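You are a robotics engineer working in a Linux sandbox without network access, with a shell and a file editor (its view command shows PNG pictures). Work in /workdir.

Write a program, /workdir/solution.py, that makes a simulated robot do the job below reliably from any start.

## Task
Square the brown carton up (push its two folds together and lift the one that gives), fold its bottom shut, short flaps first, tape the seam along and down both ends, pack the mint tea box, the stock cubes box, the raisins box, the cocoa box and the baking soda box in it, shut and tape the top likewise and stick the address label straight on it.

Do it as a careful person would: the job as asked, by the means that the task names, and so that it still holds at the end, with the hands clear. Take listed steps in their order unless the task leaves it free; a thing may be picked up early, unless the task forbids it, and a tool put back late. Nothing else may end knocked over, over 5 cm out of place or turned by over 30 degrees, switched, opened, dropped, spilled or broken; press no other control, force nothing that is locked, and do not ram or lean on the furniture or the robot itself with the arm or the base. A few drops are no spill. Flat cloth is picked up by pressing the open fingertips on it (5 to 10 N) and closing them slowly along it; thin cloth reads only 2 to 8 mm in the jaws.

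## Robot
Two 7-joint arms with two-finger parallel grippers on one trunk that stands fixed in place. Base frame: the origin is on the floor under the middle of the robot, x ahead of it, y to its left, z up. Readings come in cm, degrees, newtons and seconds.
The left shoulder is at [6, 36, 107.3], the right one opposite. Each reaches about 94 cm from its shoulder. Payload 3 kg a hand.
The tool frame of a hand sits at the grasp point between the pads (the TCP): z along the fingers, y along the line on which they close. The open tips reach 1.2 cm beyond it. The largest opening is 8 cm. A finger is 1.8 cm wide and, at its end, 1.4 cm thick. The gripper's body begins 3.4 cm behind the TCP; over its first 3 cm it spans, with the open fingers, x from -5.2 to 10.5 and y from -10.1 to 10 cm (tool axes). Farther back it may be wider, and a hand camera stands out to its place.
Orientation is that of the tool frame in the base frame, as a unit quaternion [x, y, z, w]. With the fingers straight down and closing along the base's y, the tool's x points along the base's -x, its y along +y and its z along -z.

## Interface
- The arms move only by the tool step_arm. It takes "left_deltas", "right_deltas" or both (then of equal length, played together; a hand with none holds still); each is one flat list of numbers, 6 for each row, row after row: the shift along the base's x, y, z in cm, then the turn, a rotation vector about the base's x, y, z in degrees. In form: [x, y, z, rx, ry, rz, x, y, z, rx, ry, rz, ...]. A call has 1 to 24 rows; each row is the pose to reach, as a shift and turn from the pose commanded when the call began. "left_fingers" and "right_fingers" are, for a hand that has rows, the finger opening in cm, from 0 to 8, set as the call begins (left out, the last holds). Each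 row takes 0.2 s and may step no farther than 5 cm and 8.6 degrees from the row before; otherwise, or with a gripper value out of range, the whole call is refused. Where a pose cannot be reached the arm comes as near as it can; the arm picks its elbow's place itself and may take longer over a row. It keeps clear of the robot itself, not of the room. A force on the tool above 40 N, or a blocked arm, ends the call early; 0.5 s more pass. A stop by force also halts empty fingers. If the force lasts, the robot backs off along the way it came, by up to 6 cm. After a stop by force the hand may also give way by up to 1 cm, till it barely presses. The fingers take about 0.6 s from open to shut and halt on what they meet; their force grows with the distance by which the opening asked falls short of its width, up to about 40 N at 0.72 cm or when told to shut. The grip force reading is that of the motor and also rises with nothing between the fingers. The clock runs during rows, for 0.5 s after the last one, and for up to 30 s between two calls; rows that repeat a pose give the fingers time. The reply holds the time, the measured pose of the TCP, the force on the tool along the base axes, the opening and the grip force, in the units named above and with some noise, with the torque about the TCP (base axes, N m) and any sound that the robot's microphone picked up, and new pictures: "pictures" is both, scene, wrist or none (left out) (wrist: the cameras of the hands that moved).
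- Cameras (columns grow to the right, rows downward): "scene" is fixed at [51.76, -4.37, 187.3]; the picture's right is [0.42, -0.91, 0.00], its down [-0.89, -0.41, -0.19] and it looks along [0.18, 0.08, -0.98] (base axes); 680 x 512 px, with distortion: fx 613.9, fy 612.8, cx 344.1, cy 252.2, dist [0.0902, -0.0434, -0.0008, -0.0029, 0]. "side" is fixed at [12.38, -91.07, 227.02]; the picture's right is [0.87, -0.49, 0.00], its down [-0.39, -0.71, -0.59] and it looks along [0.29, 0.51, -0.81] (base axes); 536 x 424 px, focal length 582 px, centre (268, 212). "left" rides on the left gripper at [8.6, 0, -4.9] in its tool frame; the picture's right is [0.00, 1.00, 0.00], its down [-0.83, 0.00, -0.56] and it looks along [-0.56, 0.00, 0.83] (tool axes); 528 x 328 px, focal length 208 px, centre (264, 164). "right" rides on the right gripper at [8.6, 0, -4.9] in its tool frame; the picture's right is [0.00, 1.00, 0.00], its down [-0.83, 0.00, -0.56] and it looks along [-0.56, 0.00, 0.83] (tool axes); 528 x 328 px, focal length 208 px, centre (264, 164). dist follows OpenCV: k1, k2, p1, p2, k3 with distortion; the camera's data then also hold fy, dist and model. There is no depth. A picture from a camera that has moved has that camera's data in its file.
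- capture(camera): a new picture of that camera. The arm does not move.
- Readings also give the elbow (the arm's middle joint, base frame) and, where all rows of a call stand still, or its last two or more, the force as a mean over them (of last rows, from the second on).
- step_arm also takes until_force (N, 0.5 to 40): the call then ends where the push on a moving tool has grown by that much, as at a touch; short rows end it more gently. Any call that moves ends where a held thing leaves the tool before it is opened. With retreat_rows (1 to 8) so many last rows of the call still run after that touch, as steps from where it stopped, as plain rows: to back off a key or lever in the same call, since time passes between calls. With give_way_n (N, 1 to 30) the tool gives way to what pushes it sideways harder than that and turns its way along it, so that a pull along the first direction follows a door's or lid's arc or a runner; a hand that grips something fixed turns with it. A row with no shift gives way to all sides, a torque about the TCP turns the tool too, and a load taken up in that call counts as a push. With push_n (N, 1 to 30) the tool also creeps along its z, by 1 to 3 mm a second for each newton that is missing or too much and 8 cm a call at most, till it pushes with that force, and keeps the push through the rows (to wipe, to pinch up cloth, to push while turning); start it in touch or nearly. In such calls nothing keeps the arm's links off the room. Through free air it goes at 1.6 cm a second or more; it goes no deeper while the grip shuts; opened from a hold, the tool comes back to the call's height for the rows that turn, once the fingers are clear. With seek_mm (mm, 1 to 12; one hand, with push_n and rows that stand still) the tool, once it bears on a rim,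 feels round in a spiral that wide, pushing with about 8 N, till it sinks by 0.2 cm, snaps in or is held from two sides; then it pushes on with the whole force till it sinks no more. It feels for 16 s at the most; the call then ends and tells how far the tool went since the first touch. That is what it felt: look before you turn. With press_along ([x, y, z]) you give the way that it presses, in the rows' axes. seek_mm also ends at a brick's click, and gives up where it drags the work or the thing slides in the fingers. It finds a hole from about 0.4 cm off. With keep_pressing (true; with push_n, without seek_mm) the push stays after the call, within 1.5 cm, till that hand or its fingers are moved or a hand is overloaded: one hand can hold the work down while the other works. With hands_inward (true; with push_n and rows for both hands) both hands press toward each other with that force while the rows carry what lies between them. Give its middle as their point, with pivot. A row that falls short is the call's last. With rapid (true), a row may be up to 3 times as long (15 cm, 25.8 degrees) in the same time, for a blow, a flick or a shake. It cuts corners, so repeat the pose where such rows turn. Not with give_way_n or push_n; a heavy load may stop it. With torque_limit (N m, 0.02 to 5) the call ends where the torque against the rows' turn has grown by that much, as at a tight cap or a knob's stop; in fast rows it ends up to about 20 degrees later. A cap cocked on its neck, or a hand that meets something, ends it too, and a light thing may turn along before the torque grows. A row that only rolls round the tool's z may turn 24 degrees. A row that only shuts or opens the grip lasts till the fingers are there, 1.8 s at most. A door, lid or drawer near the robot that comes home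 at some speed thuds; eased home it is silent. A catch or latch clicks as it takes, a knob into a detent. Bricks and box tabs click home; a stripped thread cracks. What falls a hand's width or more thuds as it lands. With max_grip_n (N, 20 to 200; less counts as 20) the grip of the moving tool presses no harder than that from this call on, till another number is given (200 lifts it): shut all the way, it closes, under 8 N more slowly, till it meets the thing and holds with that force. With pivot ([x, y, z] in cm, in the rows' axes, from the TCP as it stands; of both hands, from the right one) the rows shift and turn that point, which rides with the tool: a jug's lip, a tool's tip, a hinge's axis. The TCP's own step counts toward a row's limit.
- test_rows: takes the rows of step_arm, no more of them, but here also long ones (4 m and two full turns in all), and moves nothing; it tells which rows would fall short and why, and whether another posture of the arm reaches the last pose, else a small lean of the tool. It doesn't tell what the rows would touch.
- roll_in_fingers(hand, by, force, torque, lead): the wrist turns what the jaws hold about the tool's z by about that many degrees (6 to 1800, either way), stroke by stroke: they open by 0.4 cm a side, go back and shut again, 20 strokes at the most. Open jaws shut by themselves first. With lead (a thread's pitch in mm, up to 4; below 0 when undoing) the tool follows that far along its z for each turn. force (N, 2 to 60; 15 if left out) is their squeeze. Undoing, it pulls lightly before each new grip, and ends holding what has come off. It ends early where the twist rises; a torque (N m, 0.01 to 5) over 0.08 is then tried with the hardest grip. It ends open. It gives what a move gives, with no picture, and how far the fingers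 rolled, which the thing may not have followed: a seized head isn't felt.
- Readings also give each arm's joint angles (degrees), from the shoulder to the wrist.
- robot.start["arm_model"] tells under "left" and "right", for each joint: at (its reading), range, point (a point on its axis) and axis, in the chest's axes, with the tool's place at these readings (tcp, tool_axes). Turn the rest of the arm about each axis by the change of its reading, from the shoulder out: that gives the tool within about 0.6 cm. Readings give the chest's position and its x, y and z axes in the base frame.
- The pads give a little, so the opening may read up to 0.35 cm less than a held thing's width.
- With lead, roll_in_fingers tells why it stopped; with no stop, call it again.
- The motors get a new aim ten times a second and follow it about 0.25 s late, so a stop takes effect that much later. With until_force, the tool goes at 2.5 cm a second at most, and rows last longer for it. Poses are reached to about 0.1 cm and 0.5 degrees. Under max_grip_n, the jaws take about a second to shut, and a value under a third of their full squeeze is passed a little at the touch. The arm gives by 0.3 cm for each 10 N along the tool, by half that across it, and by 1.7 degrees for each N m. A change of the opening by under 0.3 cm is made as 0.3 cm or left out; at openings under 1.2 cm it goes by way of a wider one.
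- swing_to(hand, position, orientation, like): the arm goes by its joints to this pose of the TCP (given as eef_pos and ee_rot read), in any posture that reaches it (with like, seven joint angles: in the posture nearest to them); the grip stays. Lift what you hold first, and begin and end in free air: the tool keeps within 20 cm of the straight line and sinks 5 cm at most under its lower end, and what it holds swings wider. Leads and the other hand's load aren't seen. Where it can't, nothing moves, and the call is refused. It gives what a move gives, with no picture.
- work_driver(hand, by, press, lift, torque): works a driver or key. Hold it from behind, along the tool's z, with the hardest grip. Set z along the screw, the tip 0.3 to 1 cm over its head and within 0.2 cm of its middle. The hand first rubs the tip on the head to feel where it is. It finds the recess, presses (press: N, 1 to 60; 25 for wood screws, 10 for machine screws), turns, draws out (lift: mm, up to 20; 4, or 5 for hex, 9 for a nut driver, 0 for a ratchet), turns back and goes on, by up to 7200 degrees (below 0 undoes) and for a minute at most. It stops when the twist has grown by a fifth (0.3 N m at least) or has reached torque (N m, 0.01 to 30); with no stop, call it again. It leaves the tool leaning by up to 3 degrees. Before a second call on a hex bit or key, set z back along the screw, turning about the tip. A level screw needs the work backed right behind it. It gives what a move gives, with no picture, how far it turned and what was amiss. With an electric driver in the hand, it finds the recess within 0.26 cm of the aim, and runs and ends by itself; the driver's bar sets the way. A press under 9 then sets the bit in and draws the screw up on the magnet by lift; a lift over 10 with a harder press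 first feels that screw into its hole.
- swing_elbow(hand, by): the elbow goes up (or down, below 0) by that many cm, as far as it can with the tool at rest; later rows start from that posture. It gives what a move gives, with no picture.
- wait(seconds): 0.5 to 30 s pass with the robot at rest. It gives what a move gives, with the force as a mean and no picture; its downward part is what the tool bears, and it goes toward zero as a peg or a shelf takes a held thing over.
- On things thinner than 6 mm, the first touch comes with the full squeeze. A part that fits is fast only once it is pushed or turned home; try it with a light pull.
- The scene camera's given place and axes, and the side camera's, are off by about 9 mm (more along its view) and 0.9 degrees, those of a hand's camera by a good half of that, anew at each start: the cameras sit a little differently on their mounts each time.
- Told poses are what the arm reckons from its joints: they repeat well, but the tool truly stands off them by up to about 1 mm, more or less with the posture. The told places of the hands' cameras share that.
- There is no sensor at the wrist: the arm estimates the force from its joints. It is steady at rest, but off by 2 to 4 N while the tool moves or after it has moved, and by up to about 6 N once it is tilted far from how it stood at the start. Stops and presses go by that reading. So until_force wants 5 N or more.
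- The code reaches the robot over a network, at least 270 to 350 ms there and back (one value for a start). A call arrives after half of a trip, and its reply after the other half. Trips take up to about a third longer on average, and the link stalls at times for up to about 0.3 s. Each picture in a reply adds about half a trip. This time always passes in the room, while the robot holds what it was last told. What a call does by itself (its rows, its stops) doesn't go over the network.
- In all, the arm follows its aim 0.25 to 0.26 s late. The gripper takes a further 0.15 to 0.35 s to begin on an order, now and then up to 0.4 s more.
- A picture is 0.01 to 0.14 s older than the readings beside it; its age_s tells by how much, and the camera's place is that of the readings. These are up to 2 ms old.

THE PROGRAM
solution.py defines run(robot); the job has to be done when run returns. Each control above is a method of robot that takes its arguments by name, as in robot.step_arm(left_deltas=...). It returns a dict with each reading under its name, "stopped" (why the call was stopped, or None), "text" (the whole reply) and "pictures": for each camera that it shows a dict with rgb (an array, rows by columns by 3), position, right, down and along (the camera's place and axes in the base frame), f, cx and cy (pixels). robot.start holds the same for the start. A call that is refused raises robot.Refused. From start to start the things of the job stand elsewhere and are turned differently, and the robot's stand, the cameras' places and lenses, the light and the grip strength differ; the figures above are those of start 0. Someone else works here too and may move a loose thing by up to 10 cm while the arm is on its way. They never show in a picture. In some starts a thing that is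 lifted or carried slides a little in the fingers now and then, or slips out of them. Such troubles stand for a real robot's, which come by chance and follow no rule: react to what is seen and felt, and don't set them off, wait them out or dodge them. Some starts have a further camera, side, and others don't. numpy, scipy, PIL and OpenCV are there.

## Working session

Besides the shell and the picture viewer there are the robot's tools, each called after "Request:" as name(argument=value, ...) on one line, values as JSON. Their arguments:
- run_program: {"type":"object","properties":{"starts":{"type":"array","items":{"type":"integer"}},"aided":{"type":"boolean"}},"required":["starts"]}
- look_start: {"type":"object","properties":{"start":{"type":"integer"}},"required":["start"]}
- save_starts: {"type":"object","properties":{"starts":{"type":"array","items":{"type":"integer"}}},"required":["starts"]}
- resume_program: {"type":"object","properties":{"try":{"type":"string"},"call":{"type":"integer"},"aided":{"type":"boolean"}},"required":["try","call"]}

Start 0 reads:
clock: 0.0
left_eef_pos: [43.46, 29.14, 102.46]
left_ee_rot: [0.0, 1.0, 0.0, 0.0]
left_wrist_force: [0.0, 0.0, 0.0]
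left_moment: [0.0, 0.0, 0.0]
left_opening: 7.99
left_finger_force: 0.0
left_joint angles: [5.1, -26.3, 5.3, 152.5, 2.9, 53.7, 8.1]
left_elbow: [-0.71, 35.81, 139.31]
right_eef_pos: [48.0, -7.44, 98.03]
right_ee_rot: [0.0, 1.0, -0.001, 0.0]
right_wrist_force: [0.0, 0.0, 0.0]
right_moment: [0.0, 0.0, 0.0]
right_opening: 7.99
right_finger_force: 0.0
right_joint angles: [29.3, 0.1, 4.9, 132.9, -0.1, 47.0, 34.3]
right_elbow: [12.9, -31.28, 138.89]
chest position: [-0.0, -0.0, 107.28]
chest axes: [[1.0, 0.0, 0.0], [0.0, 1.0, 0.0], [0.0, 0.0, 1.0]]
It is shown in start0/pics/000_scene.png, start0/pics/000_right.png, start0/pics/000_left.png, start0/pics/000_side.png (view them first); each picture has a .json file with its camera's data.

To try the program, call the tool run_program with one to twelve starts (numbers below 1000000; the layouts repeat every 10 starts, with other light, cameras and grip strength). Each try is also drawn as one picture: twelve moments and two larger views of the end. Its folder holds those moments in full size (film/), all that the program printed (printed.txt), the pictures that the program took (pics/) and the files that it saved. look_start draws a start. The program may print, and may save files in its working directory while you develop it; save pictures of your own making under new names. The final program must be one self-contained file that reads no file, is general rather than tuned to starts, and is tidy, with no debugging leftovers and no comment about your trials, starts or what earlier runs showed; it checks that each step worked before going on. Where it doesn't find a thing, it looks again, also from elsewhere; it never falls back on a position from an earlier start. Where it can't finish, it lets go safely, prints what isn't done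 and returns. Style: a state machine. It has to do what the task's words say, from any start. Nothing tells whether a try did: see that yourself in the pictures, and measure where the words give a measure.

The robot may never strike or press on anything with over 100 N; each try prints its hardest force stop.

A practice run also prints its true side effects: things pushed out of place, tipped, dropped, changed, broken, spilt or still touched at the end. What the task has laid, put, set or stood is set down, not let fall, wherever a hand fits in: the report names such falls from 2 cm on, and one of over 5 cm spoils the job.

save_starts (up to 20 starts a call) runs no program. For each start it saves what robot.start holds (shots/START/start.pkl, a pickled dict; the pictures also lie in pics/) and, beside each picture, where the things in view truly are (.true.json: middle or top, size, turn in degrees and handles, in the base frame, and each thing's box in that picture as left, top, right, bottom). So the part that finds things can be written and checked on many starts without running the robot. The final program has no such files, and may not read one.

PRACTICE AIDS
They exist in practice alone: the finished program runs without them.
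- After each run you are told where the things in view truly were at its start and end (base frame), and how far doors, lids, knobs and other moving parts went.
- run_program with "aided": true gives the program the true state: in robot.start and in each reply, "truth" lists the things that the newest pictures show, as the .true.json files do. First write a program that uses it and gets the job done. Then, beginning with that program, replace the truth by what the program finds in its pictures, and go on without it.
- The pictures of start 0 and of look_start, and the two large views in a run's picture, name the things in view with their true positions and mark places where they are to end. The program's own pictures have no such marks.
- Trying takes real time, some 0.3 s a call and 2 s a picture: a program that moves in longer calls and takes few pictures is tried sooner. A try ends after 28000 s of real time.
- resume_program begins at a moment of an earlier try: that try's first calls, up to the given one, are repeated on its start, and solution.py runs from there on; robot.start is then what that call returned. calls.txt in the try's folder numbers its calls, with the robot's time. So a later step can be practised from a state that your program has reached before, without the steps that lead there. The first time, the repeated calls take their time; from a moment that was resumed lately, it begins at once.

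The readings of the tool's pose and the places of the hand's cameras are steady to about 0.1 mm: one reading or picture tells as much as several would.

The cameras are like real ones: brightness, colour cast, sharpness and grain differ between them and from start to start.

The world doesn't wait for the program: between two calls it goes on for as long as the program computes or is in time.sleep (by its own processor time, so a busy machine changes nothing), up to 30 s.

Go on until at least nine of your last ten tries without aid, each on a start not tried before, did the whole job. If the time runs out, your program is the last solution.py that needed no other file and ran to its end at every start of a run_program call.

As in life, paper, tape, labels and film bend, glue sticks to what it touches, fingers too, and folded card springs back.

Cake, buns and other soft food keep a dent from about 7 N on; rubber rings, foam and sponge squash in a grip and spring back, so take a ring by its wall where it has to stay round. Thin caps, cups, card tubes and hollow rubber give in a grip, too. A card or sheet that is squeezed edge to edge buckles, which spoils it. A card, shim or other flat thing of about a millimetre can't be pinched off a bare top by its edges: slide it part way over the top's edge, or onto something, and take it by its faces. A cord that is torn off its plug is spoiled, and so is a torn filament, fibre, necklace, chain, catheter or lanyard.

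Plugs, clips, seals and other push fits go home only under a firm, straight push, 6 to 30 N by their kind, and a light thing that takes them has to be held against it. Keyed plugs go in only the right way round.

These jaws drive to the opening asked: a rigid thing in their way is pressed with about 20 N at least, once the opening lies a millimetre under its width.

```bash
cd /workdir; ls -laR . | head -50; cat start0/pics/*.json; nproc; free -g; python3 -V
```

```text
.:
total 16
drwxr-xr-x  4 agent agent 4096 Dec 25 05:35 .
drwxr-xr-x 22 root  root  4096 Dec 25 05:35 ..
drwxr-xr-x  2 agent agent 4096 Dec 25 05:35 pics
drwxr-xr-x  3 agent agent 4096 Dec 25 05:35 start0

./pics:
total 8
drwxr-xr-x 2 agent agent 4096 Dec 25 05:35 .
drwxr-xr-x 4 agent agent 4096 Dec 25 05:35 ..

./start0:
total 12
drwxr-xr-x 3 agent agent 4096 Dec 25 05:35 .
drwxr-xr-x 4 agent agent 4096 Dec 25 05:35 ..
drwxr-xr-x 2 agent agent 4096 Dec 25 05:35 pics

./start0/pics:
total 1416
drwxr-xr-x 2 agent agent   4096 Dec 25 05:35 .
drwxr-xr-x 3 agent agent   4096 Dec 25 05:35 ..
-rw-r--r-- 1 agent agent    194 Jan  1  1970 000_left.json
-rw-r--r-- 1 agent agent 282719 Jan  1  1970 000_left.png
-rw-r--r-- 1 agent agent    194 Jan  1  1970 000_right.json
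-rw-r--r-- 1 agent agent 249132 Jan  1  1970 000_right.png
-rw-r--r-- 1 agent agent    273 Jan  1  1970 000_scene.json
-rw-r--r-- 1 agent agent 505546 Jan  1  1970 000_scene.png
-rw-r--r-- 1 agent agent    196 Jan  1  1970 000_side.json
-rw-r--r-- 1 agent agent 379381 Jan  1  1970 000_side.png
{"position": [34.82, 29.18, 107.31], "right": [0.001, 1.0, -0.0005], "down": [0.8259, -0.0005, 0.5638], "along": [0.5638, -0.0009, -0.8259], "f": 208.0, "cx": 264.0, "cy": 164.0, "age_s": 0.043}{"position": [39.42, -7.53, 102.86], "right": [0.0009, 1.0, -0.0021], "down": [0.8262, 0.0004, 0.5635], "along": [0.5635, -0.0022, -0.8262], "f": 208.0, "cx": 264.0, "cy": 164.0, "age_s": 0.023}{"position": [51.76, -4.37, 187.3], "right": [0.4206, -0.9072, 0.0], "down": [-0.8899, -0.4126, -0.1947], "along": [0.1766, 0.0819, -0.9809], "f": 613.9, "cx": 344.1, "cy": 252.2, "fy": 612.8, "dist": [0.0902, -0.0434, -0.0008, -0.0029, 0], "model": "radial", "age_s": 0.1}{"position": [12.38, -91.07, 227.02], "right": [0.8738, -0.4863, 0.0], "down": [-0.3936, -0.7072, -0.5873], "along": [0.2856, 0.5131, -0.8094], "f": 582.5, "cx": 268.0, "cy": 212.0, "age_s": 0.09}2
               total        used        free      shared  buff/cache   available
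Mem:               3           0           3           0           0           3
Swap:              0           0           0
Python 3.13.15
```

View /workdir/start0/pics/000_scene.png

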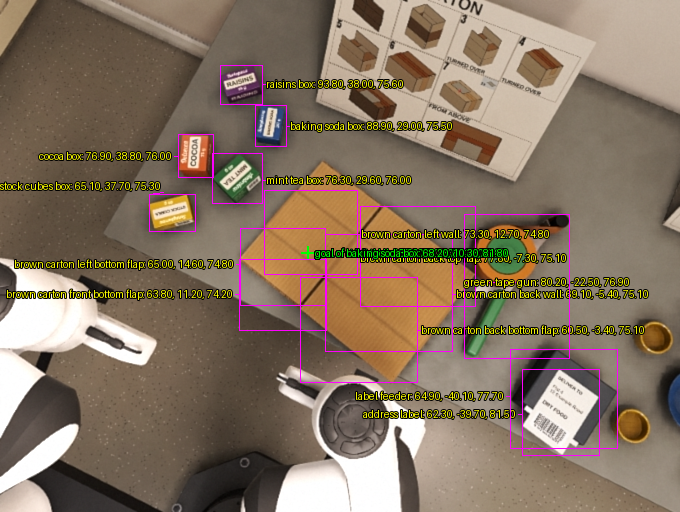

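View /workdir/start0/pics/000_side.png

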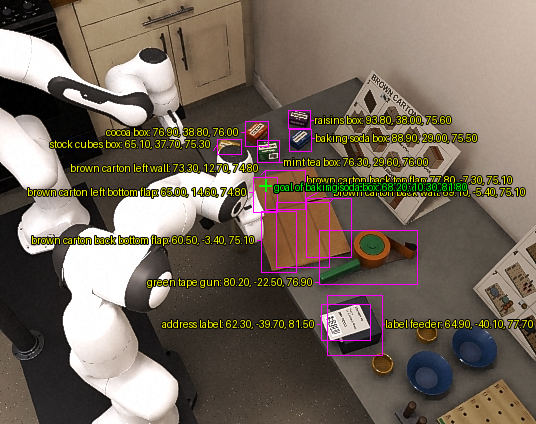

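View /workdir/start0/pics/000_left.png

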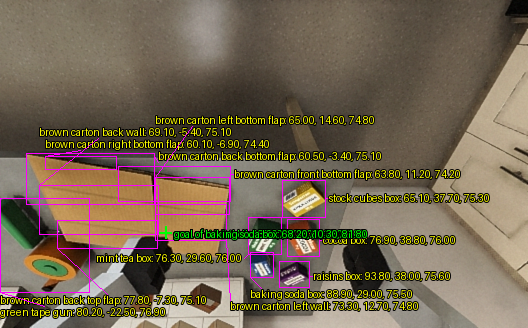

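View /workdir/start0/pics/000_right.png

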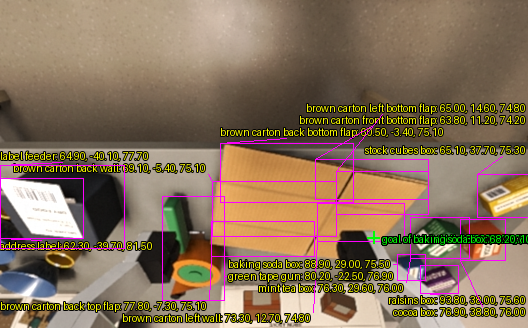

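Request:
save_starts(starts=[0,1,2,3,4,5,6,7,8,9,10,11,12,13,14,15,16,17,18,19])

```text
shots/0: start.pkl, pics/000_scene.true.json, pics/000_right.true.json, pics/000_left.true.json, pics/000_side.true.json
shots/1: start.pkl, pics/000_scene.true.json, pics/000_right.true.json, pics/000_left.true.json, pics/000_side.true.json
shots/2: start.pkl, pics/000_scene.true.json, pics/000_right.true.json, pics/000_left.true.json, pics/000_side.true.json
shots/3: start.pkl, pics/000_scene.true.json, pics/000_right.true.json, pics/000_left.true.json, pics/000_side.true.json
shots/4: start.pkl, pics/000_scene.true.json, pics/000_right.true.json, pics/000_left.true.json, pics/000_side.true.json
shots/5: start.pkl, pics/000_scene.true.json, pics/000_right.true.json, pics/000_left.true.json, pics/000_side.true.json
shots/6: start.pkl, pics/000_scene.true.json, pics/000_right.true.json, pics/000_left.true.json, pics/000_side.true.json
shots/7: start.pkl, pics/000_scene.true.json, pics/000_right.true.json, pics/000_left.true.json, pics/000_side.true.json
shots/8: start.pkl, pics/000_scene.true.json, pics/000_right.true.json, pics/000_left.true.json, pics/000_side.true.json
shots/9: start.pkl, pics/000_scene.true.json, pics/000_right.true.json, pics/000_left.true.json, pics/000_side.true.json
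shots/10: start.pkl, pics/000_scene.true.json, pics/000_right.true.json, pics/000_left.true.json, pics/000_side.true.json
shots/11: start.pkl, pics/000_scene.true.json, pics/000_right.true.json, pics/000_left.true.json, pics/000_side.true.json
shots/12: start.pkl, pics/000_scene.true.json, pics/000_right.true.json, pics/000_left.true.json, pics/000_side.true.json
shots/13: start.pkl, pics/000_scene.true.json, pics/000_right.true.json, pics/000_left.true.json, pics/000_side.true.json
shots/14: start.pkl, pics/000_scene.true.json, pics/000_right.true.json, pics/000_left.true.json, pics/000_side.true.json
shots/15: start.pkl, pics/000_scene.true.json, pics/000_right.true.json, pics/000_left.true.json, pics/000_side.true.json
shots/16: start.pkl, pics/000_scene.true.json, pics/000_right.true.json, pics/000_left.true.json, pics/000_side.true.json
shots/17: start.pkl, pics/000_scene.true.json, pics/000_right.true.json, pics/000_left.true.json, pics/000_side.true.json
shots/18: start.pkl, pics/000_scene.true.json, pics/000_right.true.json, pics/000_left.true.json, pics/000_side.true.json
shots/19: start.pkl, pics/000_scene.true.json, pics/000_right.true.json, pics/000_left.true.json, pics/000_side.true.json
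```

```bash
cd /workdir; ls -la shots/0 shots/0/pics; cat shots/0/pics/000_scene.true.json; echo; python3 -c "
import pickle
d=pickle.load(open('shots/0/start.pkl','rb'))
for k,v in d.items():
    if k=='pictures':
        for c,p in v.items():
            print(c,{kk:(vv if kk!='rgb' else vv.shape) for kk,vv in p.items()})
    else: print(k,repr(v))
"; pip list 2>/dev/null
```

```text
shots/0:
total 2720
drwxr-xr-x  3 agent agent    4096 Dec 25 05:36 .
drwxr-xr-x 22 agent agent    4096 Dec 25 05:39 ..
drwxr-xr-x  2 agent agent    4096 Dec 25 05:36 pics
-rw-r--r--  1 agent agent 2770479 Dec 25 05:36 start.pkl

shots/0/pics:
total 1388
drwxr-xr-x 2 agent agent   4096 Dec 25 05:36 .
drwxr-xr-x 3 agent agent   4096 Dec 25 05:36 ..
-rw-r--r-- 1 agent agent    194 Jan  1  1970 000_left.json
-rw-r--r-- 1 agent agent 274762 Jan  1  1970 000_left.png
-rw-r--r-- 1 agent agent   3069 Jan  1  1970 000_left.true.json
-rw-r--r-- 1 agent agent    194 Jan  1  1970 000_right.json
-rw-r--r-- 1 agent agent 232153 Jan  1  1970 000_right.png
-rw-r--r-- 1 agent agent   3100 Jan  1  1970 000_right.true.json
-rw-r--r-- 1 agent agent    273 Jan  1  1970 000_scene.json
-rw-r--r-- 1 agent agent 493213 Jan  1  1970 000_scene.png
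-rw-r--r-- 1 agent agent   3104 Jan  1  1970 000_scene.true.json
-rw-r--r-- 1 agent agent    196 Jan  1  1970 000_side.json
-rw-r--r-- 1 agent agent 372588 Jan  1  1970 000_side.png
-rw-r--r-- 1 agent agent   3076 Jan  1  1970 000_side.true.json
{"time_s": 0.0, "things": [{"name": "mint tea box", "centre": [76.3, 29.6, 76.0], "size": [7.0, 5.5, 4.0], "yaw": 160.0, "tilt": 0, "foot_top_z": [74.0, 78.0], "box": [212, 153, 262, 203]}, {"name": "brown carton inside", "top": [68.2, 10.3, 81.8], "size": [20.8, 13.8], "yaw": -103.0}, {"name": "stock cubes box", "centre": [65.1, 37.7, 75.3], "size": [7.2, 4.8, 2.6], "yaw": 131.0, "tilt": 0, "foot_top_z": [74.0, 76.6], "box": [149, 194, 195, 231]}, {"name": "raisins box", "centre": [93.8, 38.0, 75.6], "size": [6.8, 4.6, 3.2], "yaw": -46.0, "tilt": 0, "foot_top_z": [74.0, 77.2], "box": [220, 65, 262, 104]}, {"name": "cocoa box", "centre": [76.9, 38.8, 76.0], "size": [7.0, 5.0, 4.0], "yaw": 24.0, "tilt": 0, "foot_top_z": [74.0, 78.0], "box": [178, 134, 213, 177]}, {"name": "baking soda box", "centre": [88.9, 29.0, 75.5], "size": [6.6, 4.6, 3.0], "yaw": 17.0, "tilt": 0, "foot_top_z": [74.0, 77.0], "box": [255, 105, 286, 146]}, {"name": "address label", "centre": [62.3, -39.7, 81.5], "size": [7.6, 11.4, 0.0], "yaw": -101.0, "tilt": 0, "foot_top_z": [81.4, 81.6], "box": [522, 369, 599, 455]}, {"name": "brown carton back bottom flap", "centre": [60.5, -3.4, 75.1], "handles": [[56.8, -6.2, 75.1]], "moves": "turns", "axis": [-0.22, -0.97, 0.0], "pivot": [64.2, -4.2, 75.1], "now": 0.0, "shut_open": [90.0, 0.0], "box": [300, 277, 417, 382]}, {"name": "brown carton right bottom flap", "centre": [60.1, -6.9, 74.4], "handles": [[57.7, -3.9, 74.4]], "moves": "turns", "axis": [0.22, 0.97, -0.03], "pivot": [63.8, -7.7, 74.4], "now": -0.0, "shut_open":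 [90.0, 0.0]}, {"name": "brown carton back wall", "centre": [69.1, -5.4, 75.1], "moves": "turns", "axis": [-0.97, 0.22, 0.0], "pivot": [66.7, -16.1, 74.9], "now": 178.0, "shut_open": [90.0, 0.0], "box": [325, 234, 452, 351]}, {"name": "brown carton front bottom flap", "centre": [63.8, 11.2, 74.2], "handles": [[61.7, 15.4, 74.2]], "moves": "turns", "axis": [0.22, 0.97, 0.0], "pivot": [67.6, 10.4, 74.2], "now": 0.0, "shut_open": [90.0, 0.0], "box": [239, 259, 326, 330]}, {"name": "brown carton left bottom flap", "centre": [65.0, 14.6, 74.8], "handles": [[61.6, 12.9, 74.9]], "moves": "turns", "axis": [-0.22, -0.97, 0.03], "pivot": [68.7, 13.7, 74.8], "now": 0.0, "shut_open": [90.0, 0.0], "box": [240, 228, 325, 305]}, {"name": "brown carton back top flap", "centre": [77.8, -7.3, 75.1], "handles": [[80.7, -8.0, 75.1]], "moves": "turns", "axis": [0.22, 0.97, 0.0], "pivot": [74.1, -6.5, 75.1], "now": 0.0, "shut_open": [90.0, 0.0], "box": [360, 206, 475, 306]}, {"name": "brown carton left wall", "centre": [73.3, 12.7, 74.8], "moves": "turns", "axis": [-0.97, 0.22, 0.0], "pivot": [71.6, 5.4, 74.9], "now": 2.0, "shut_open": [90.0, 0.0], "box": [264, 190, 357, 274]}, {"name": "label feeder", "centre": [64.9, -40.1, 77.7], "size": [12.0, 11.8, 7.5], "yaw": -101.0, "tilt": 0, "foot_top_z": [74.0, 81.5], "box": [510, 349, 617, 448]}, {"name": "green tape gun", "centre": [80.2, -22.5, 76.9], "size": [30.7, 12.5, 5.8], "yaw": -4.0, "tilt": 0, "foot_top_z": [74.0, 79.8], "handles": [[70.8, -23.6, 76.9]], "box": [464, 214, 569, 358]}]}
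stopped None
text 'clock: 0.0\nleft_eef_pos: [43.46, 29.14, 102.46]\nleft_ee_rot: [0.0, 1.0, 0.0, 0.0]\nleft_wrist_force: [0.0, 0.0, 0.0]\nleft_moment: [0.0, 0.0, 0.0]\nleft_opening: 7.99\nleft_finger_force: 0.0\nleft_joint angles: [5.1, -26.3, 5.3, 152.5, 2.9, 53.7, 8.1]\nleft_elbow: [-0.71, 35.81, 139.31]\nright_eef_pos: [48.0, -7.44, 98.03]\nright_ee_rot: [0.0, 1.0, -0.001, 0.0]\nright_wrist_force: [0.0, 0.0, 0.0]\nright_moment: [0.0, 0.0, 0.0]\nright_opening: 7.99\nright_finger_force: 0.0\nright_joint angles: [29.3, 0.1, 4.9, 132.9, -0.1, 47.0, 34.3]\nright_elbow: [12.9, -31.28, 138.89]\nchest position: [-0.0, -0.0, 107.28]\nchest axes: [[1.0, 0.0, 0.0], [0.0, 1.0, 0.0], [0.0, 0.0, 1.0]]'
clock 0.0
left_eef_pos [43.46, 29.14, 102.46]
left_ee_rot [0.0, 1.0, 0.0, 0.0]
left_wrist_force [0.0, 0.0, 0.0]
left_moment [0.0, 0.0, 0.0]
left_opening 7.99
left_finger_force 0.0
left_joint angles [5.1, -26.3, 5.3, 152.5, 2.9, 53.7, 8.1]
left_elbow [-0.71, 35.81, 139.31]
right_eef_pos [48.0, -7.44, 98.03]
right_ee_rot [0.0, 1.0, -0.001, 0.0]
right_wrist_force [0.0, 0.0, 0.0]
right_moment [0.0, 0.0, 0.0]
right_opening 7.99
right_finger_force 0.0
right_joint angles [29.3, 0.1, 4.9, 132.9, -0.1, 47.0, 34.3]
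right_elbow [12.9, -31.28, 138.89]
chest position [-0.0, -0.0, 107.28]
chest axes [[1.0, 0.0, 0.0], [0.0, 1.0, 0.0], [0.0, 0.0, 1.0]]
scene {'position': array([ 51.76,  -4.37, 187.3 ]), 'right': array([ 0.4206, -0.9072,  0.    ]), 'down': array([-0.8899, -0.4126, -0.1947]), 'along': array([ 0.1766,  0.0819, -0.9809]), 'f': 613.9, 'cx': 344.1, 'cy': 252.2, 'fy': 612.8, 'dist': array([ 0.0902, -0.0434, -0.0008, -0.0029,  0.    ]), 'model': 'radial', 'age_s': 0.1, 'rgb': (512, 680, 3)}
right {'position': array([ 39.42,  -7.53, 102.86]), 'right': array([ 9.0e-04,  1.0e+00, -2.1e-03]), 'down': array([8.262e-01, 4.000e-04, 5.635e-01]), 'along': array([ 0.5635, -0.0022, -0.8262]), 'f': 208.0, 'cx': 264.0, 'cy': 164.0, 'age_s': 0.023, 'rgb': (328, 528, 3)}
left {'position': array([ 34.82,  29.18, 107.31]), 'right': array([ 1.e-03,  1.e+00, -5.e-04]), 'down': array([ 8.259e-01, -5.000e-04,  5.638e-01]), 'along': array([ 0.5638, -0.0009, -0.8259]), 'f': 208.0, 'cx': 264.0, 'cy': 164.0, 'age_s': 0.043, 'rgb': (328, 528, 3)}
side {'position': array([ 12.38, -91.07, 227.02]), 'right': array([ 0.8738, -0.4863,  0.    ]), 'down': array([-0.3936, -0.7072, -0.5873]), 'along': array([ 0.2856,  0.5131, -0.8094]), 'f': 582.5, 'cx': 268.0, 'cy': 212.0, 'age_s': 0.09, 'rgb': (424, 536, 3)}
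arm_model {'left': {'at': [5.05, -26.31, 5.31, 152.55, 2.9, 53.69, 8.08], 'range': [[-164.0, 164.0], [-99.0, 99.0], [-164.0, 164.0], [6.0, 174.0], [-164.0, 164.0], [-33.0, 179.0], [-209.0, 119.0]], 'point': [[6.0, 36.0, 0.0], [6.0, 36.0, 0.0], [-7.95, 37.23, 28.33], [-0.68, 35.82, 31.97], [34.73, 30.37, 15.87], [34.73, 30.37, 15.87], [43.44, 29.13, 5.18]], 'axis': [[0.0, 0.0, -1.0], [0.0881, 0.9961, 0.0], [0.4415, -0.039, -0.8964], [0.1703, 0.9845, 0.041], [-0.7979, 0.1134, 0.592], [0.1408, 0.99, 0.0002], [-0.0002, -0.0002, 1.0]], 'slides': [False, False, False, False, False, False, False], 'tcp': [43.44, 29.13, -4.82], 'tool_axes': [[-1.0, 0.0003, -0.0002], [0.0003, 1.0, 0.0002], [0.0002, 0.0002, -1.0]]}, 'right': {'at': [29.29, 0.11, 4.95, 132.89, -0.09, 47.05, 34.31], 'range': [[-164.0, 164.0], [-99.0, 99.0], [-164.0, 164.0], [6.0, 174.0], [-164.0, 164.0], [-33.0, 179.0], [-209.0, 119.0]], 'point': [[6.0, -36.0, 0.0], [6.0, -36.0, 0.0], [6.05, -35.97, 31.6], [12.88, -31.33, 31.58], [40.74, -12.36, 11.43], [40.74, -12.36, 11.43], [48.01, -7.42, 0.72]], 'axis': [[0.0, 0.0, 1.0], [-0.4892, 0.8722, 0.0], [0.0017, 0.001, 1.0], [-0.5626, 0.8267, 0.0002], [0.6045, 0.4115, -0.682], [-0.5634, 0.8262, -0.0009], [-0.0002, -0.0013, -1.0]], 'slides': [False, False, False, False, False, False, False], 'tcp': [48.01, -7.43, -9.28], 'tool_axes': [[-1.0, 0.0003, 0.0002], [0.0003, 1.0, -0.0013], [-0.0002, -0.0013, -1.0]]}}
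```

```bash
cd /workdir; python3 -c "
import json,pickle,numpy as np
for s in range(20):
    d=pickle.load(open(f'shots/{s}/start.pkl','rb'))
    t=json.load(open(f'shots/{s}/pics/000_scene.true.json'))
    print('== start',s,list(d['pictures']), d['left_eef_pos'],d['right_eef_pos'],d['chest position'], d['pictures']['scene']['position'],d['pictures']['scene']['f'],d['pictures']['scene']['rgb'].shape, d['pictures']['left']['f'],d['pictures']['left']['rgb'].shape)
    if s>=11: continue
    for th in t['things']:
        if 'flap' in th['name']: continue
        print('  ',{k:v for k,v in th.items() if k not in('box','moves','shut_open','tilt')})
"; python3 -c "import cv2,scipy,numpy,PIL;print(cv2.__version__,scipy.__version__,numpy.__version__,PIL.__version__)"; python3 -c "import matplotlib"; python3 -c "import mujoco"
```

```text
== start 0 ['scene', 'right', 'left', 'side'] [43.46, 29.14, 102.46] [48.0, -7.44, 98.03] [-0.0, -0.0, 107.28] [ 51.76  -4.37 187.3 ] 613.9 (512, 680, 3) 208.0 (328, 528, 3)
   {'name': 'mint tea box', 'centre': [76.3, 29.6, 76.0], 'size': [7.0, 5.5, 4.0], 'yaw': 160.0, 'foot_top_z': [74.0, 78.0]}
   {'name': 'brown carton inside', 'top': [68.2, 10.3, 81.8], 'size': [20.8, 13.8], 'yaw': -103.0}
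   {'name': 'stock cubes box', 'centre': [65.1, 37.7, 75.3], 'size': [7.2, 4.8, 2.6], 'yaw': 131.0, 'foot_top_z': [74.0, 76.6]}
   {'name': 'raisins box', 'centre': [93.8, 38.0, 75.6], 'size': [6.8, 4.6, 3.2], 'yaw': -46.0, 'foot_top_z': [74.0, 77.2]}
   {'name': 'cocoa box', 'centre': [76.9, 38.8, 76.0], 'size': [7.0, 5.0, 4.0], 'yaw': 24.0, 'foot_top_z': [74.0, 78.0]}
   {'name': 'baking soda box', 'centre': [88.9, 29.0, 75.5], 'size': [6.6, 4.6, 3.0], 'yaw': 17.0, 'foot_top_z': [74.0, 77.0]}
   {'name': 'address label', 'centre': [62.3, -39.7, 81.5], 'size': [7.6, 11.4, 0.0], 'yaw': -101.0, 'foot_top_z': [81.4, 81.6]}
   {'name': 'brown carton back wall', 'centre': [69.1, -5.4, 75.1], 'axis': [-0.97, 0.22, 0.0], 'pivot': [66.7, -16.1, 74.9], 'now': 178.0}
   {'name': 'brown carton left wall', 'centre': [73.3, 12.7, 74.8], 'axis': [-0.97, 0.22, 0.0], 'pivot': [71.6, 5.4, 74.9], 'now': 2.0}
   {'name': 'label feeder', 'centre': [64.9, -40.1, 77.7], 'size': [12.0, 11.8, 7.5], 'yaw': -101.0, 'foot_top_z': [74.0, 81.5]}
   {'name': 'green tape gun', 'centre': [80.2, -22.5, 76.9], 'size': [30.7, 12.5, 5.8], 'yaw': -4.0, 'foot_top_z': [74.0, 79.8], 'handles': [[70.8, -23.6, 76.9]]}
== start 1 ['scene', 'right', 'left', 'side'] [52.78, 42.37, 103.01] [55.03, -12.58, 107.57] [0.01, 0.01, 107.31] [ 44.67  -1.15 183.4 ] 618.1 (512, 680, 3) 208.0 (328, 528, 3)
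   {'name': 'brown carton', 'centre': [71.0, 15.5, 74.2], 'size': [22.0, 10.1, 0.4], 'yaw': -90.0, 'foot_top_z': [74.0, 74.3]}
   {'name': 'mint tea box', 'centre': [83.2, 30.3, 76.0], 'size': [7.0, 5.5, 4.0], 'yaw': 168.0, 'foot_top_z': [74.0, 78.0]}
   {'name': 'brown carton inside', 'top': [66.5, 15.5, 81.8], 'size': [20.8, 13.8], 'yaw': -90.0}
   {'name': 'stock cubes box', 'centre': [59.7, 45.1, 75.3], 'size': [7.2, 4.8, 2.6], 'yaw': 111.0, 'foot_top_z': [74.0, 76.6]}
   {'name': 'raisins box', 'centre': [69.4, 36.4, 75.6], 'size': [6.8, 4.6, 3.2], 'yaw': 167.0, 'foot_top_z': [74.0, 77.2]}
   {'name': 'cocoa box', 'centre': [82.6, 39.1, 76.0], 'size': [7.0, 5.0, 4.0], 'yaw': 175.0, 'foot_top_z': [74.0, 78.0]}
   {'name': 'baking soda box', 'centre': [89.3, 21.3, 75.5], 'size': [6.6, 4.6, 3.0], 'yaw': -49.0, 'foot_top_z': [74.0, 77.0]}
   {'name': 'address label', 'centre': [74.1, -33.5, 81.5], 'size': [7.6, 11.4, 0.0], 'yaw': -95.0, 'foot_top_z': [81.4, 81.6]}
   {'name': 'green tape gun', 'centre': [70.5, -17.2, 76.9], 'size': [30.7, 12.5, 5.8], 'yaw': -7.0, 'foot_top_z': [74.0, 79.8], 'handles': [[61.0, -17.7, 76.9]]}
   {'name': 'brown carton back wall', 'centre': [71.0, 0.5, 75.1], 'axis': [-1.0, 0.0, 0.0], 'pivot': [71.0, -10.5, 74.9], 'now': 178.0}
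   {'name': 'brown carton left wall', 'centre': [71.0, 19.0, 74.8], 'axis': [-1.0, 0.0, 0.0], 'pivot': [71.0, 11.5, 74.9], 'now': 2.0}
   {'name': 'label feeder', 'centre': [76.7, -33.7, 77.7], 'size': [12.0, 11.8, 7.5], 'yaw': -95.0, 'foot_top_z': [74.0, 81.5]}
== start 2 ['scene', 'right', 'left', 'side'] [57.39, 32.47, 102.83] [55.09, -24.55, 100.18] [0.01, 0.02, 107.3] [ 54.16  -2.76 185.86] 491.4 (512, 680, 3) 208.0 (328, 528, 3)
   {'name': 'brown carton', 'centre': [67.9, -2.0, 74.2], 'size': [22.0, 10.1, 0.4], 'yaw': -70.0, 'foot_top_z': [74.0, 74.3]}
   {'name': 'mint tea box', 'centre': [75.6, 26.7, 76.0], 'size': [7.0, 5.5, 4.0], 'yaw': -86.0, 'foot_top_z': [74.0, 78.0]}
   {'name': 'brown carton inside', 'top': [63.7, -3.5, 81.8], 'size': [20.8, 13.8], 'yaw': -70.0}
   {'name': 'stock cubes box', 'centre': [63.5, 16.4, 75.3], 'size': [7.2, 4.8, 2.6], 'yaw': -5.0, 'foot_top_z': [74.0, 76.6]}
   {'name': 'raisins box', 'centre': [65.0, 30.9, 75.6], 'size': [6.8, 4.6, 3.2], 'yaw': 44.0, 'foot_top_z': [74.0, 77.2]}
   {'name': 'cocoa box', 'centre': [92.5, 30.8, 76.0], 'size': [7.0, 5.0, 4.0], 'yaw': 11.0, 'foot_top_z': [74.0, 78.0]}
   {'name': 'baking soda box', 'centre': [88.5, 19.9, 75.5], 'size': [6.6, 4.6, 3.0], 'yaw': 106.0, 'foot_top_z': [74.0, 77.0]}
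   {'name': 'address label', 'centre': [65.4, -49.0, 81.5], 'size': [7.6, 11.4, 0.0], 'yaw': -90.0, 'foot_top_z': [81.4, 81.6]}
   {'name': 'brown carton back wall', 'centre': [73.0, -16.1, 75.1], 'axis': [-0.94, -0.34, 0.0], 'pivot': [76.8, -26.4, 74.9], 'now': 178.0}
   {'name': 'green tape gun', 'centre': [78.1, -33.3, 76.9], 'size': [30.7, 12.5, 5.8], 'yaw': -2.0, 'foot_top_z': [74.0, 79.8], 'handles': [[68.7, -34.7, 76.9]]}
   {'name': 'label feeder', 'centre': [68.0, -49.0, 77.7], 'size': [12.0, 11.8, 7.5], 'yaw': -90.0, 'foot_top_z': [74.0, 81.5]}
   {'name': 'brown carton left wall', 'centre': [66.7, 1.3, 74.8], 'axis': [-0.94, -0.34, 0.0], 'pivot': [69.2, -5.7, 74.9], 'now': 2.0}
== start 3 ['scene', 'right', 'left', 'side'] [46.81, 35.27, 106.52] [48.29, -4.99, 97.89] [0.01, 0.01, 107.3] [ 46.78 -15.36 178.88] 492.6 (512, 680, 3) 208.0 (328, 528, 3)
   {'name': 'brown carton', 'centre': [71.0, 20.5, 74.2], 'size': [22.0, 10.1, 0.4], 'yaw': -90.0, 'foot_top_z': [74.0, 74.3]}
   {'name': 'mint tea box', 'centre': [57.7, 35.3, 76.0], 'size': [7.0, 5.5, 4.0], 'yaw': -165.0, 'foot_top_z': [74.0, 78.0]}
   {'name': 'brown carton inside', 'top': [66.5, 20.5, 81.8], 'size': [20.8, 13.8], 'yaw': -90.0}
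   {'name': 'stock cubes box', 'centre': [62.7, 50.3, 75.3], 'size': [7.2, 4.8, 2.6], 'yaw': -129.0, 'foot_top_z': [74.0, 76.6]}
   {'name': 'raisins box', 'centre': [88.7, 26.0, 75.6], 'size': [6.8, 4.6, 3.2], 'yaw': -89.0, 'foot_top_z': [74.0, 77.2]}
   {'name': 'cocoa box', 'centre': [69.6, 39.8, 76.0], 'size': [7.0, 5.0, 4.0], 'yaw': -124.0, 'foot_top_z': [74.0, 78.0]}
   {'name': 'baking soda box', 'centre': [84.0, 48.5, 75.5], 'size': [6.6, 4.6, 3.0], 'yaw': -159.0, 'foot_top_z': [74.0, 77.0]}
   {'name': 'address label', 'centre': [61.5, -28.0, 81.5], 'size': [7.6, 11.4, 0.0], 'yaw': -90.0, 'foot_top_z': [81.4, 81.6]}
   {'name': 'brown carton back wall', 'centre': [71.0, 5.5, 75.1], 'axis': [-1.0, 0.0, 0.0], 'pivot': [71.0, -5.5, 74.9], 'now': 178.0}
   {'name': 'label feeder', 'centre': [64.1, -28.0, 77.7], 'size': [12.0, 11.8, 7.5], 'yaw': -90.0, 'foot_top_z': [74.0, 81.5]}
   {'name': 'green tape gun', 'centre': [72.9, -14.5, 76.9], 'size': [30.7, 12.5, 5.8], 'yaw': 0.0, 'foot_top_z': [74.0, 79.8], 'handles': [[63.5, -16.2, 76.9]]}
   {'name': 'brown carton left wall', 'centre': [71.0, 24.0, 74.8], 'axis': [-1.0, 0.0, 0.0], 'pivot': [71.0, 16.5, 74.9], 'now': 2.0}
== start 4 ['scene', 'right', 'left', 'side'] [44.83, 38.68, 106.29] [40.51, -6.71, 107.55] [-0.01, -0.01, 107.29] [ 30.76  20.09 212.75] 685.7 (512, 680, 3) 208.0 (328, 528, 3)
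   {'name': 'mint tea box', 'centre': [86.2, 22.9, 76.0], 'size': [7.0, 5.5, 4.0], 'yaw': 31.0, 'foot_top_z': [74.0, 78.0]}
   {'name': 'brown carton inside', 'top': [61.2, 16.1, 81.8], 'size': [20.8, 13.8], 'yaw': -94.0}
   {'name': 'stock cubes box', 'centre': [67.4, 44.1, 75.3], 'size': [7.2, 4.8, 2.6], 'yaw': -78.0, 'foot_top_z': [74.0, 76.6]}
   {'name': 'raisins box', 'centre': [84.2, 9.3, 75.6], 'size': [6.8, 4.6, 3.2], 'yaw': 16.0, 'foot_top_z': [74.0, 77.2]}
   {'name': 'cocoa box', 'centre': [78.7, 45.8, 76.0], 'size': [7.0, 5.0, 4.0], 'yaw': -113.0, 'foot_top_z': [74.0, 78.0]}
   {'name': 'baking soda box', 'centre': [91.5, 34.9, 75.5], 'size': [6.6, 4.6, 3.0], 'yaw': -95.0, 'foot_top_z': [74.0, 77.0]}
   {'name': 'address label', 'centre': [61.5, -33.0, 81.5], 'size': [7.6, 11.4, 0.0], 'yaw': -90.0, 'foot_top_z': [81.4, 81.6]}
   {'name': 'brown carton back wall', 'centre': [64.5, 0.8, 75.1], 'axis': [-1.0, 0.08, 0.0], 'pivot': [63.6, -10.1, 74.9], 'now': 178.0}
   {'name': 'brown carton left wall', 'centre': [65.9, 19.3, 74.8], 'axis': [-1.0, 0.08, 0.0], 'pivot': [65.3, 11.8, 74.9], 'now': 2.0}
== start 5 ['scene', 'right', 'left', 'side'] [51.61, 43.76, 98.45] [48.08, -6.43, 104.65] [0.01, 0.01, 107.3] [ 30.12  16.56 216.25] 644.4 (512, 680, 3) 208.0 (328, 528, 3)
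   {'name': 'brown carton', 'centre': [71.0, 10.5, 74.2], 'size': [22.0, 10.1, 0.4], 'yaw': -90.0, 'foot_top_z': [74.0, 74.3]}
   {'name': 'mint tea box', 'centre': [62.8, 29.2, 76.0], 'size': [7.0, 5.5, 4.0], 'yaw': 9.0, 'foot_top_z': [74.0, 78.0]}
   {'name': 'brown carton inside', 'top': [66.5, 10.5, 81.8], 'size': [20.8, 13.8], 'yaw': -90.0}
   {'name': 'stock cubes box', 'centre': [54.2, 34.7, 75.3], 'size': [7.2, 4.8, 2.6], 'yaw': 86.0, 'foot_top_z': [74.0, 76.6]}
   {'name': 'raisins box', 'centre': [75.8, 28.9, 75.6], 'size': [6.8, 4.6, 3.2], 'yaw': 68.0, 'foot_top_z': [74.0, 77.2]}
   {'name': 'cocoa box', 'centre': [81.0, 42.4, 76.0], 'size': [7.0, 5.0, 4.0], 'yaw': 73.0, 'foot_top_z': [74.0, 78.0]}
   {'name': 'baking soda box', 'centre': [87.4, 31.5, 75.5], 'size': [6.6, 4.6, 3.0], 'yaw': -64.0, 'foot_top_z': [74.0, 77.0]}
   {'name': 'address label', 'centre': [61.5, -38.0, 81.5], 'size': [7.6, 11.4, 0.0], 'yaw': -90.0, 'foot_top_z': [81.4, 81.6]}
   {'name': 'brown carton back wall', 'centre': [71.0, -4.5, 75.1], 'axis': [-1.0, 0.0, 0.0], 'pivot': [71.0, -15.5, 74.9], 'now': 178.0}
   {'name': 'brown carton right wall', 'centre': [71.0, -8.0, 74.4], 'axis': [-1.0, 0.0, 0.0], 'pivot': [71.0, -0.5, 74.3], 'now': 2.0}
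   {'name': 'brown carton left wall', 'centre': [71.0, 14.0, 74.8], 'axis': [-1.0, 0.0, 0.0], 'pivot': [71.0, 6.5, 74.9], 'now': 2.0}
   {'name': 'green tape gun', 'centre': [72.9, -24.5, 76.9], 'size': [30.7, 12.5, 5.8], 'yaw': 0.0, 'foot_top_z': [74.0, 79.8], 'handles': [[63.5, -26.2, 76.9]]}
== start 6 ['scene', 'right', 'left', 'side'] [47.97, 36.52, 101.73] [62.98, -13.41, 105.59] [-0.0, -0.0, 107.3] [ 45.77  -2.92 184.47] 636.0 (512, 680, 3) 208.0 (328, 528, 3)
   {'name': 'brown carton', 'centre': [64.7, 11.6, 74.2], 'size': [22.0, 10.1, 0.4], 'yaw': -82.0, 'foot_top_z': [74.0, 74.3]}
   {'name': 'mint tea box', 'centre': [60.7, 31.1, 76.0], 'size': [7.0, 5.5, 4.0], 'yaw': 122.0, 'foot_top_z': [74.0, 78.0]}
   {'name': 'brown carton inside', 'top': [60.3, 11.0, 81.8], 'size': [20.8, 13.8], 'yaw': -82.0}
   {'name': 'stock cubes box', 'centre': [58.1, 41.6, 75.3], 'size': [7.2, 4.8, 2.6], 'yaw': -165.0, 'foot_top_z': [74.0, 76.6]}
   {'name': 'raisins box', 'centre': [73.4, 32.3, 75.6], 'size': [6.8, 4.6, 3.2], 'yaw': 95.0, 'foot_top_z': [74.0, 77.2]}
   {'name': 'cocoa box', 'centre': [70.2, 41.3, 76.0], 'size': [7.0, 5.0, 4.0], 'yaw': -153.0, 'foot_top_z': [74.0, 78.0]}
   {'name': 'baking soda box', 'centre': [86.9, 29.4, 75.5], 'size': [6.6, 4.6, 3.0], 'yaw': 37.0, 'foot_top_z': [74.0, 77.0]}
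   {'name': 'address label', 'centre': [63.2, -39.3, 81.5], 'size': [7.6, 11.4, 0.0], 'yaw': -84.0, 'foot_top_z': [81.4, 81.6]}
   {'name': 'green tape gun', 'centre': [69.1, -23.8, 76.9], 'size': [30.7, 12.5, 5.8], 'yaw': -1.0, 'foot_top_z': [74.0, 79.8], 'handles': [[59.7, -25.4, 76.9]]}
   {'name': 'brown carton back wall', 'centre': [66.9, -3.2, 75.1], 'axis': [-0.99, -0.14, 0.0], 'pivot': [68.4, -14.1, 74.9], 'now': 178.0}
   {'name': 'brown carton left wall', 'centre': [64.2, 15.1, 74.8], 'axis': [-0.99, -0.14, 0.0], 'pivot': [65.3, 7.7, 74.9], 'now': 2.0}
   {'name': 'label feeder', 'centre': [65.8, -39.1, 77.7], 'size': [12.0, 11.8, 7.5], 'yaw': -84.0, 'foot_top_z': [74.0, 81.5]}
== start 7 ['scene', 'right', 'left', 'side'] [42.04, 35.92, 103.64] [48.21, -5.32, 104.37] [0.0, 0.0, 107.3] [ 63.48  -2.64 186.58] 533.9 (512, 680, 3) 208.0 (328, 528, 3)
   {'name': 'brown carton', 'centre': [68.4, 10.9, 74.2], 'size': [22.0, 10.1, 0.4], 'yaw': -78.0, 'foot_top_z': [74.0, 74.3]}
   {'name': 'mint tea box', 'centre': [63.6, 31.1, 76.0], 'size': [7.0, 5.5, 4.0], 'yaw': 95.0, 'foot_top_z': [74.0, 78.0]}
   {'name': 'brown carton inside', 'top': [64.0, 10.0, 81.8], 'size': [20.8, 13.8], 'yaw': -78.0}
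   {'name': 'stock cubes box', 'centre': [92.8, 29.0, 75.3], 'size': [7.2, 4.8, 2.6], 'yaw': 89.0, 'foot_top_z': [74.0, 76.6]}
   {'name': 'raisins box', 'centre': [77.1, 30.0, 75.6], 'size': [6.8, 4.6, 3.2], 'yaw': 73.0, 'foot_top_z': [74.0, 77.2]}
   {'name': 'cocoa box', 'centre': [74.3, 39.8, 76.0], 'size': [7.0, 5.0, 4.0], 'yaw': -95.0, 'foot_top_z': [74.0, 78.0]}
   {'name': 'baking soda box', 'centre': [92.9, 38.8, 75.5], 'size': [6.6, 4.6, 3.0], 'yaw': -155.0, 'foot_top_z': [74.0, 77.0]}
   {'name': 'address label', 'centre': [66.5, -39.2, 81.5], 'size': [7.6, 11.4, 0.0], 'yaw': -99.0, 'foot_top_z': [81.4, 81.6]}
   {'name': 'brown carton back wall', 'centre': [71.4, -3.8, 75.1], 'axis': [-0.98, -0.2, 0.0], 'pivot': [73.6, -14.6, 74.9], 'now': 178.0}
   {'name': 'brown carton left wall', 'centre': [67.7, 14.3, 74.8], 'axis': [-0.98, -0.2, 0.0], 'pivot': [69.2, 7.0, 74.9], 'now': 2.0}
== start 8 ['scene', 'right', 'left', 'side'] [40.77, 32.41, 108.17] [53.47, -15.36, 98.7] [-0.02, -0.0, 107.3] [ 52.9   -9.99 179.95] 580.2 (512, 680, 3) 208.0 (328, 528, 3)
   {'name': 'brown carton', 'centre': [71.0, 10.5, 74.2], 'size': [22.0, 10.1, 0.4], 'yaw': -90.0, 'foot_top_z': [74.0, 74.3]}
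   {'name': 'mint tea box', 'centre': [67.2, 27.9, 76.0], 'size': [7.0, 5.5, 4.0], 'yaw': 135.0, 'foot_top_z': [74.0, 78.0]}
   {'name': 'brown carton inside', 'top': [66.6, 10.5, 81.8], 'size': [20.8, 13.8], 'yaw': -90.0}
   {'name': 'stock cubes box', 'centre': [90.6, 25.7, 75.3], 'size': [7.2, 4.8, 2.6], 'yaw': 81.0, 'foot_top_z': [74.0, 76.6]}
   {'name': 'raisins box', 'centre': [58.2, 30.1, 75.6], 'size': [6.8, 4.6, 3.2], 'yaw': -82.0, 'foot_top_z': [74.0, 77.2]}
   {'name': 'cocoa box', 'centre': [71.9, 39.6, 76.0], 'size': [7.0, 5.0, 4.0], 'yaw': -143.0, 'foot_top_z': [74.0, 78.0]}
   {'name': 'baking soda box', 'centre': [55.1, 16.6, 75.5], 'size': [6.6, 4.6, 3.0], 'yaw': 72.0, 'foot_top_z': [74.0, 77.0]}
   {'name': 'address label', 'centre': [66.9, -38.9, 81.5], 'size': [7.6, 11.4, 0.0], 'yaw': -106.0, 'foot_top_z': [81.4, 81.6]}
   {'name': 'brown carton back wall', 'centre': [71.0, -4.5, 75.1], 'axis': [-1.0, 0.0, 0.0], 'pivot': [71.0, -15.5, 74.9], 'now': 178.0}
   {'name': 'green tape gun', 'centre': [77.3, -21.5, 76.9], 'size': [30.7, 12.5, 5.8], 'yaw': -2.0, 'foot_top_z': [74.0, 79.8], 'handles': [[67.9, -22.9, 76.9]]}
   {'name': 'label feeder', 'centre': [69.4, -39.7, 77.7], 'size': [12.0, 11.8, 7.5], 'yaw': -106.0, 'foot_top_z': [74.0, 81.5]}
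== start 9 ['scene', 'right', 'left', 'side'] [59.45, 35.68, 106.08] [62.42, -18.85, 102.54] [-0.02, -0.0, 107.29] [ 36.56  -4.77 180.88] 537.8 (512, 680, 3) 208.0 (328, 528, 3)
   {'name': 'brown carton', 'centre': [71.0, 5.5, 74.2], 'size': [22.0, 10.1, 0.4], 'yaw': -90.0, 'foot_top_z': [74.0, 74.3]}
   {'name': 'mint tea box', 'centre': [88.3, 26.6, 76.0], 'size': [7.0, 5.5, 4.0], 'yaw': 0.0, 'foot_top_z': [74.0, 78.0]}
   {'name': 'brown carton inside', 'top': [66.5, 5.5, 81.8], 'size': [20.8, 13.8], 'yaw': -90.0}
   {'name': 'stock cubes box', 'centre': [63.3, 37.8, 75.3], 'size': [7.2, 4.8, 2.6], 'yaw': -98.0, 'foot_top_z': [74.0, 76.6]}
   {'name': 'raisins box', 'centre': [73.5, 26.0, 75.6], 'size': [6.8, 4.6, 3.2], 'yaw': -38.0, 'foot_top_z': [74.0, 77.2]}
   {'name': 'cocoa box', 'centre': [83.9, 36.7, 76.0], 'size': [7.0, 5.0, 4.0], 'yaw': -64.0, 'foot_top_z': [74.0, 78.0]}
   {'name': 'baking soda box', 'centre': [89.7, 19.0, 75.5], 'size': [6.6, 4.6, 3.0], 'yaw': -88.0, 'foot_top_z': [74.0, 77.0]}
   {'name': 'address label', 'centre': [61.5, -43.0, 81.5], 'size': [7.6, 11.4, 0.0], 'yaw': -90.0, 'foot_top_z': [81.4, 81.6]}
   {'name': 'brown carton back wall', 'centre': [71.0, -9.5, 75.1], 'axis': [-1.0, 0.0, 0.0], 'pivot': [71.0, -20.5, 74.9], 'now': 178.0}
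   {'name': 'green tape gun', 'centre': [72.9, -29.5, 76.9], 'size': [30.7, 12.5, 5.8], 'yaw': 0.0, 'foot_top_z': [74.0, 79.8], 'handles': [[63.5, -31.2, 76.9]]}
   {'name': 'label feeder', 'centre': [64.1, -43.0, 77.7], 'size': [12.0, 11.8, 7.5], 'yaw': -90.0, 'foot_top_z': [74.0, 81.5]}
   {'name': 'brown carton left wall', 'centre': [71.0, 9.0, 74.8], 'axis': [-1.0, 0.0, 0.0], 'pivot': [71.0, 1.5, 74.9], 'now': 2.0}
== start 10 ['scene', 'right', 'left', 'side'] [46.95, 37.52, 104.03] [49.81, -13.27, 98.7] [-0.0, -0.01, 107.31] [ 37.77  -0.9  183.69] 607.8 (512, 680, 3) 208.0 (328, 528, 3)
   {'name': 'mint tea box', 'centre': [76.3, 29.6, 76.0], 'size': [7.0, 5.5, 4.0], 'yaw': 160.0, 'foot_top_z': [74.0, 78.0]}
   {'name': 'brown carton inside', 'top': [68.2, 10.3, 81.8], 'size': [20.8, 13.8], 'yaw': -103.0}
   {'name': 'stock cubes box', 'centre': [65.1, 37.7, 75.3], 'size': [7.2, 4.8, 2.6], 'yaw': 131.0, 'foot_top_z': [74.0, 76.6]}
   {'name': 'raisins box', 'centre': [93.8, 38.0, 75.6], 'size': [6.8, 4.6, 3.2], 'yaw': -46.0, 'foot_top_z': [74.0, 77.2]}
   {'name': 'cocoa box', 'centre': [76.9, 38.8, 76.0], 'size': [7.0, 5.0, 4.0], 'yaw': 24.0, 'foot_top_z': [74.0, 78.0]}
   {'name': 'baking soda box', 'centre': [88.9, 29.0, 75.5], 'size': [6.6, 4.6, 3.0], 'yaw': 17.0, 'foot_top_z': [74.0, 77.0]}
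   {'name': 'address label', 'centre': [62.3, -39.7, 81.5], 'size': [7.6, 11.4, 0.0], 'yaw': -101.0, 'foot_top_z': [81.4, 81.6]}
   {'name': 'brown carton right wall', 'centre': [68.4, -8.8, 74.4], 'axis': [-0.97, 0.22, 0.0], 'pivot': [70.0, -1.5, 74.3], 'now': 2.0}
   {'name': 'brown carton back wall', 'centre': [69.1, -5.4, 75.1], 'axis': [-0.97, 0.22, 0.0], 'pivot': [66.7, -16.1, 74.9], 'now': 178.0}
   {'name': 'label feeder', 'centre': [64.9, -40.1, 77.7], 'size': [12.0, 11.8, 7.5], 'yaw': -101.0, 'foot_top_z': [74.0, 81.5]}
   {'name': 'green tape gun', 'centre': [80.2, -22.5, 76.9], 'size': [30.7, 12.5, 5.8], 'yaw': -4.0, 'foot_top_z': [74.0, 79.8], 'handles': [[70.8, -23.6, 76.9]]}
== start 11 ['scene', 'right', 'left', 'side'] [49.27, 38.96, 106.64] [48.26, -5.03, 98.98] [0.01, 0.0, 107.3] [ 47.24 -15.74 181.67] 628.6 (512, 680, 3) 208.0 (328, 528, 3)
== start 12 ['scene', 'right', 'left', 'side'] [50.41, 31.71, 97.93] [51.69, -14.7, 105.65] [0.02, -0.0, 107.32] [ 45.63   6.12 182.97] 490.2 (512, 680, 3) 208.0 (328, 528, 3)
== start 13 ['scene', 'right', 'left', 'side'] [50.1, 47.36, 98.41] [60.96, 1.53, 100.55] [-0.02, 0.0, 107.31] [ 51.73   1.37 183.32] 427.6 (512, 680, 3) 208.0 (328, 528, 3)
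== start 14 ['scene', 'right', 'left', 'side'] [52.9, 34.55, 99.05] [64.39, -15.11, 106.69] [0.0, -0.0, 107.3] [ 33.29  -7.46 176.26] 685.7 (512, 680, 3) 208.0 (328, 528, 3)
== start 15 ['scene', 'right', 'left', 'side'] [51.32, 33.32, 99.3] [40.75, -5.23, 108.49] [0.0, 0.01, 107.3] [ 49.34  -6.   184.93] 641.1 (512, 680, 3) 208.0 (328, 528, 3)
== start 16 ['scene', 'right', 'left', 'side'] [54.54, 37.89, 104.73] [67.84, -3.78, 103.33] [-0.0, -0.0, 107.32] [ 40.99  24.03 180.56] 417.5 (512, 680, 3) 208.0 (328, 528, 3)
== start 17 ['scene', 'right', 'left', 'side'] [55.24, 41.36, 104.85] [48.34, -3.92, 98.04] [0.01, 0.0, 107.3] [ 48.57  16.28 182.69] 608.4 (512, 680, 3) 208.0 (328, 528, 3)
== start 18 ['scene', 'right', 'left', 'side'] [40.34, 33.16, 107.1] [64.22, -13.03, 107.64] [0.01, 0.01, 107.31] [ 36.44  -0.67 175.99] 613.4 (512, 680, 3) 208.0 (328, 528, 3)
== start 19 ['scene', 'right', 'left', 'side'] [43.92, 28.35, 103.9] [47.97, -7.25, 98.64] [-0.0, -0.02, 107.29] [ 45.11 -11.44 183.  ] 563.2 (512, 680, 3) 208.0 (328, 528, 3)
4.12.0 1.16.1 2.3.5 12.3.0Traceback (most recent call last):
  File "<string>", line 1, in <module>
    import matplotlib
ModuleNotFoundError: No module named 'matplotlib'
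```

```bash
cd /workdir; mkdir -p v; python3 -c "
import cv2,numpy as np
im=cv2.imread('shots/0/pics/000_scene.png')
cv2.imwrite('v/a.png',cv2.resize(im,None,fx=2,fy=2,interpolation=cv2.INTER_CUBIC))
ims=[cv2.resize(cv2.imread(f'shots/{s}/pics/000_scene.png'),(680,512)) for s in range(1,10)]
cv2.imwrite('v/b.png',np.vstack([np.hstack(ims[i*3:i*3+3]) for i in range(3)]))
"
```

```text
(no output)
```

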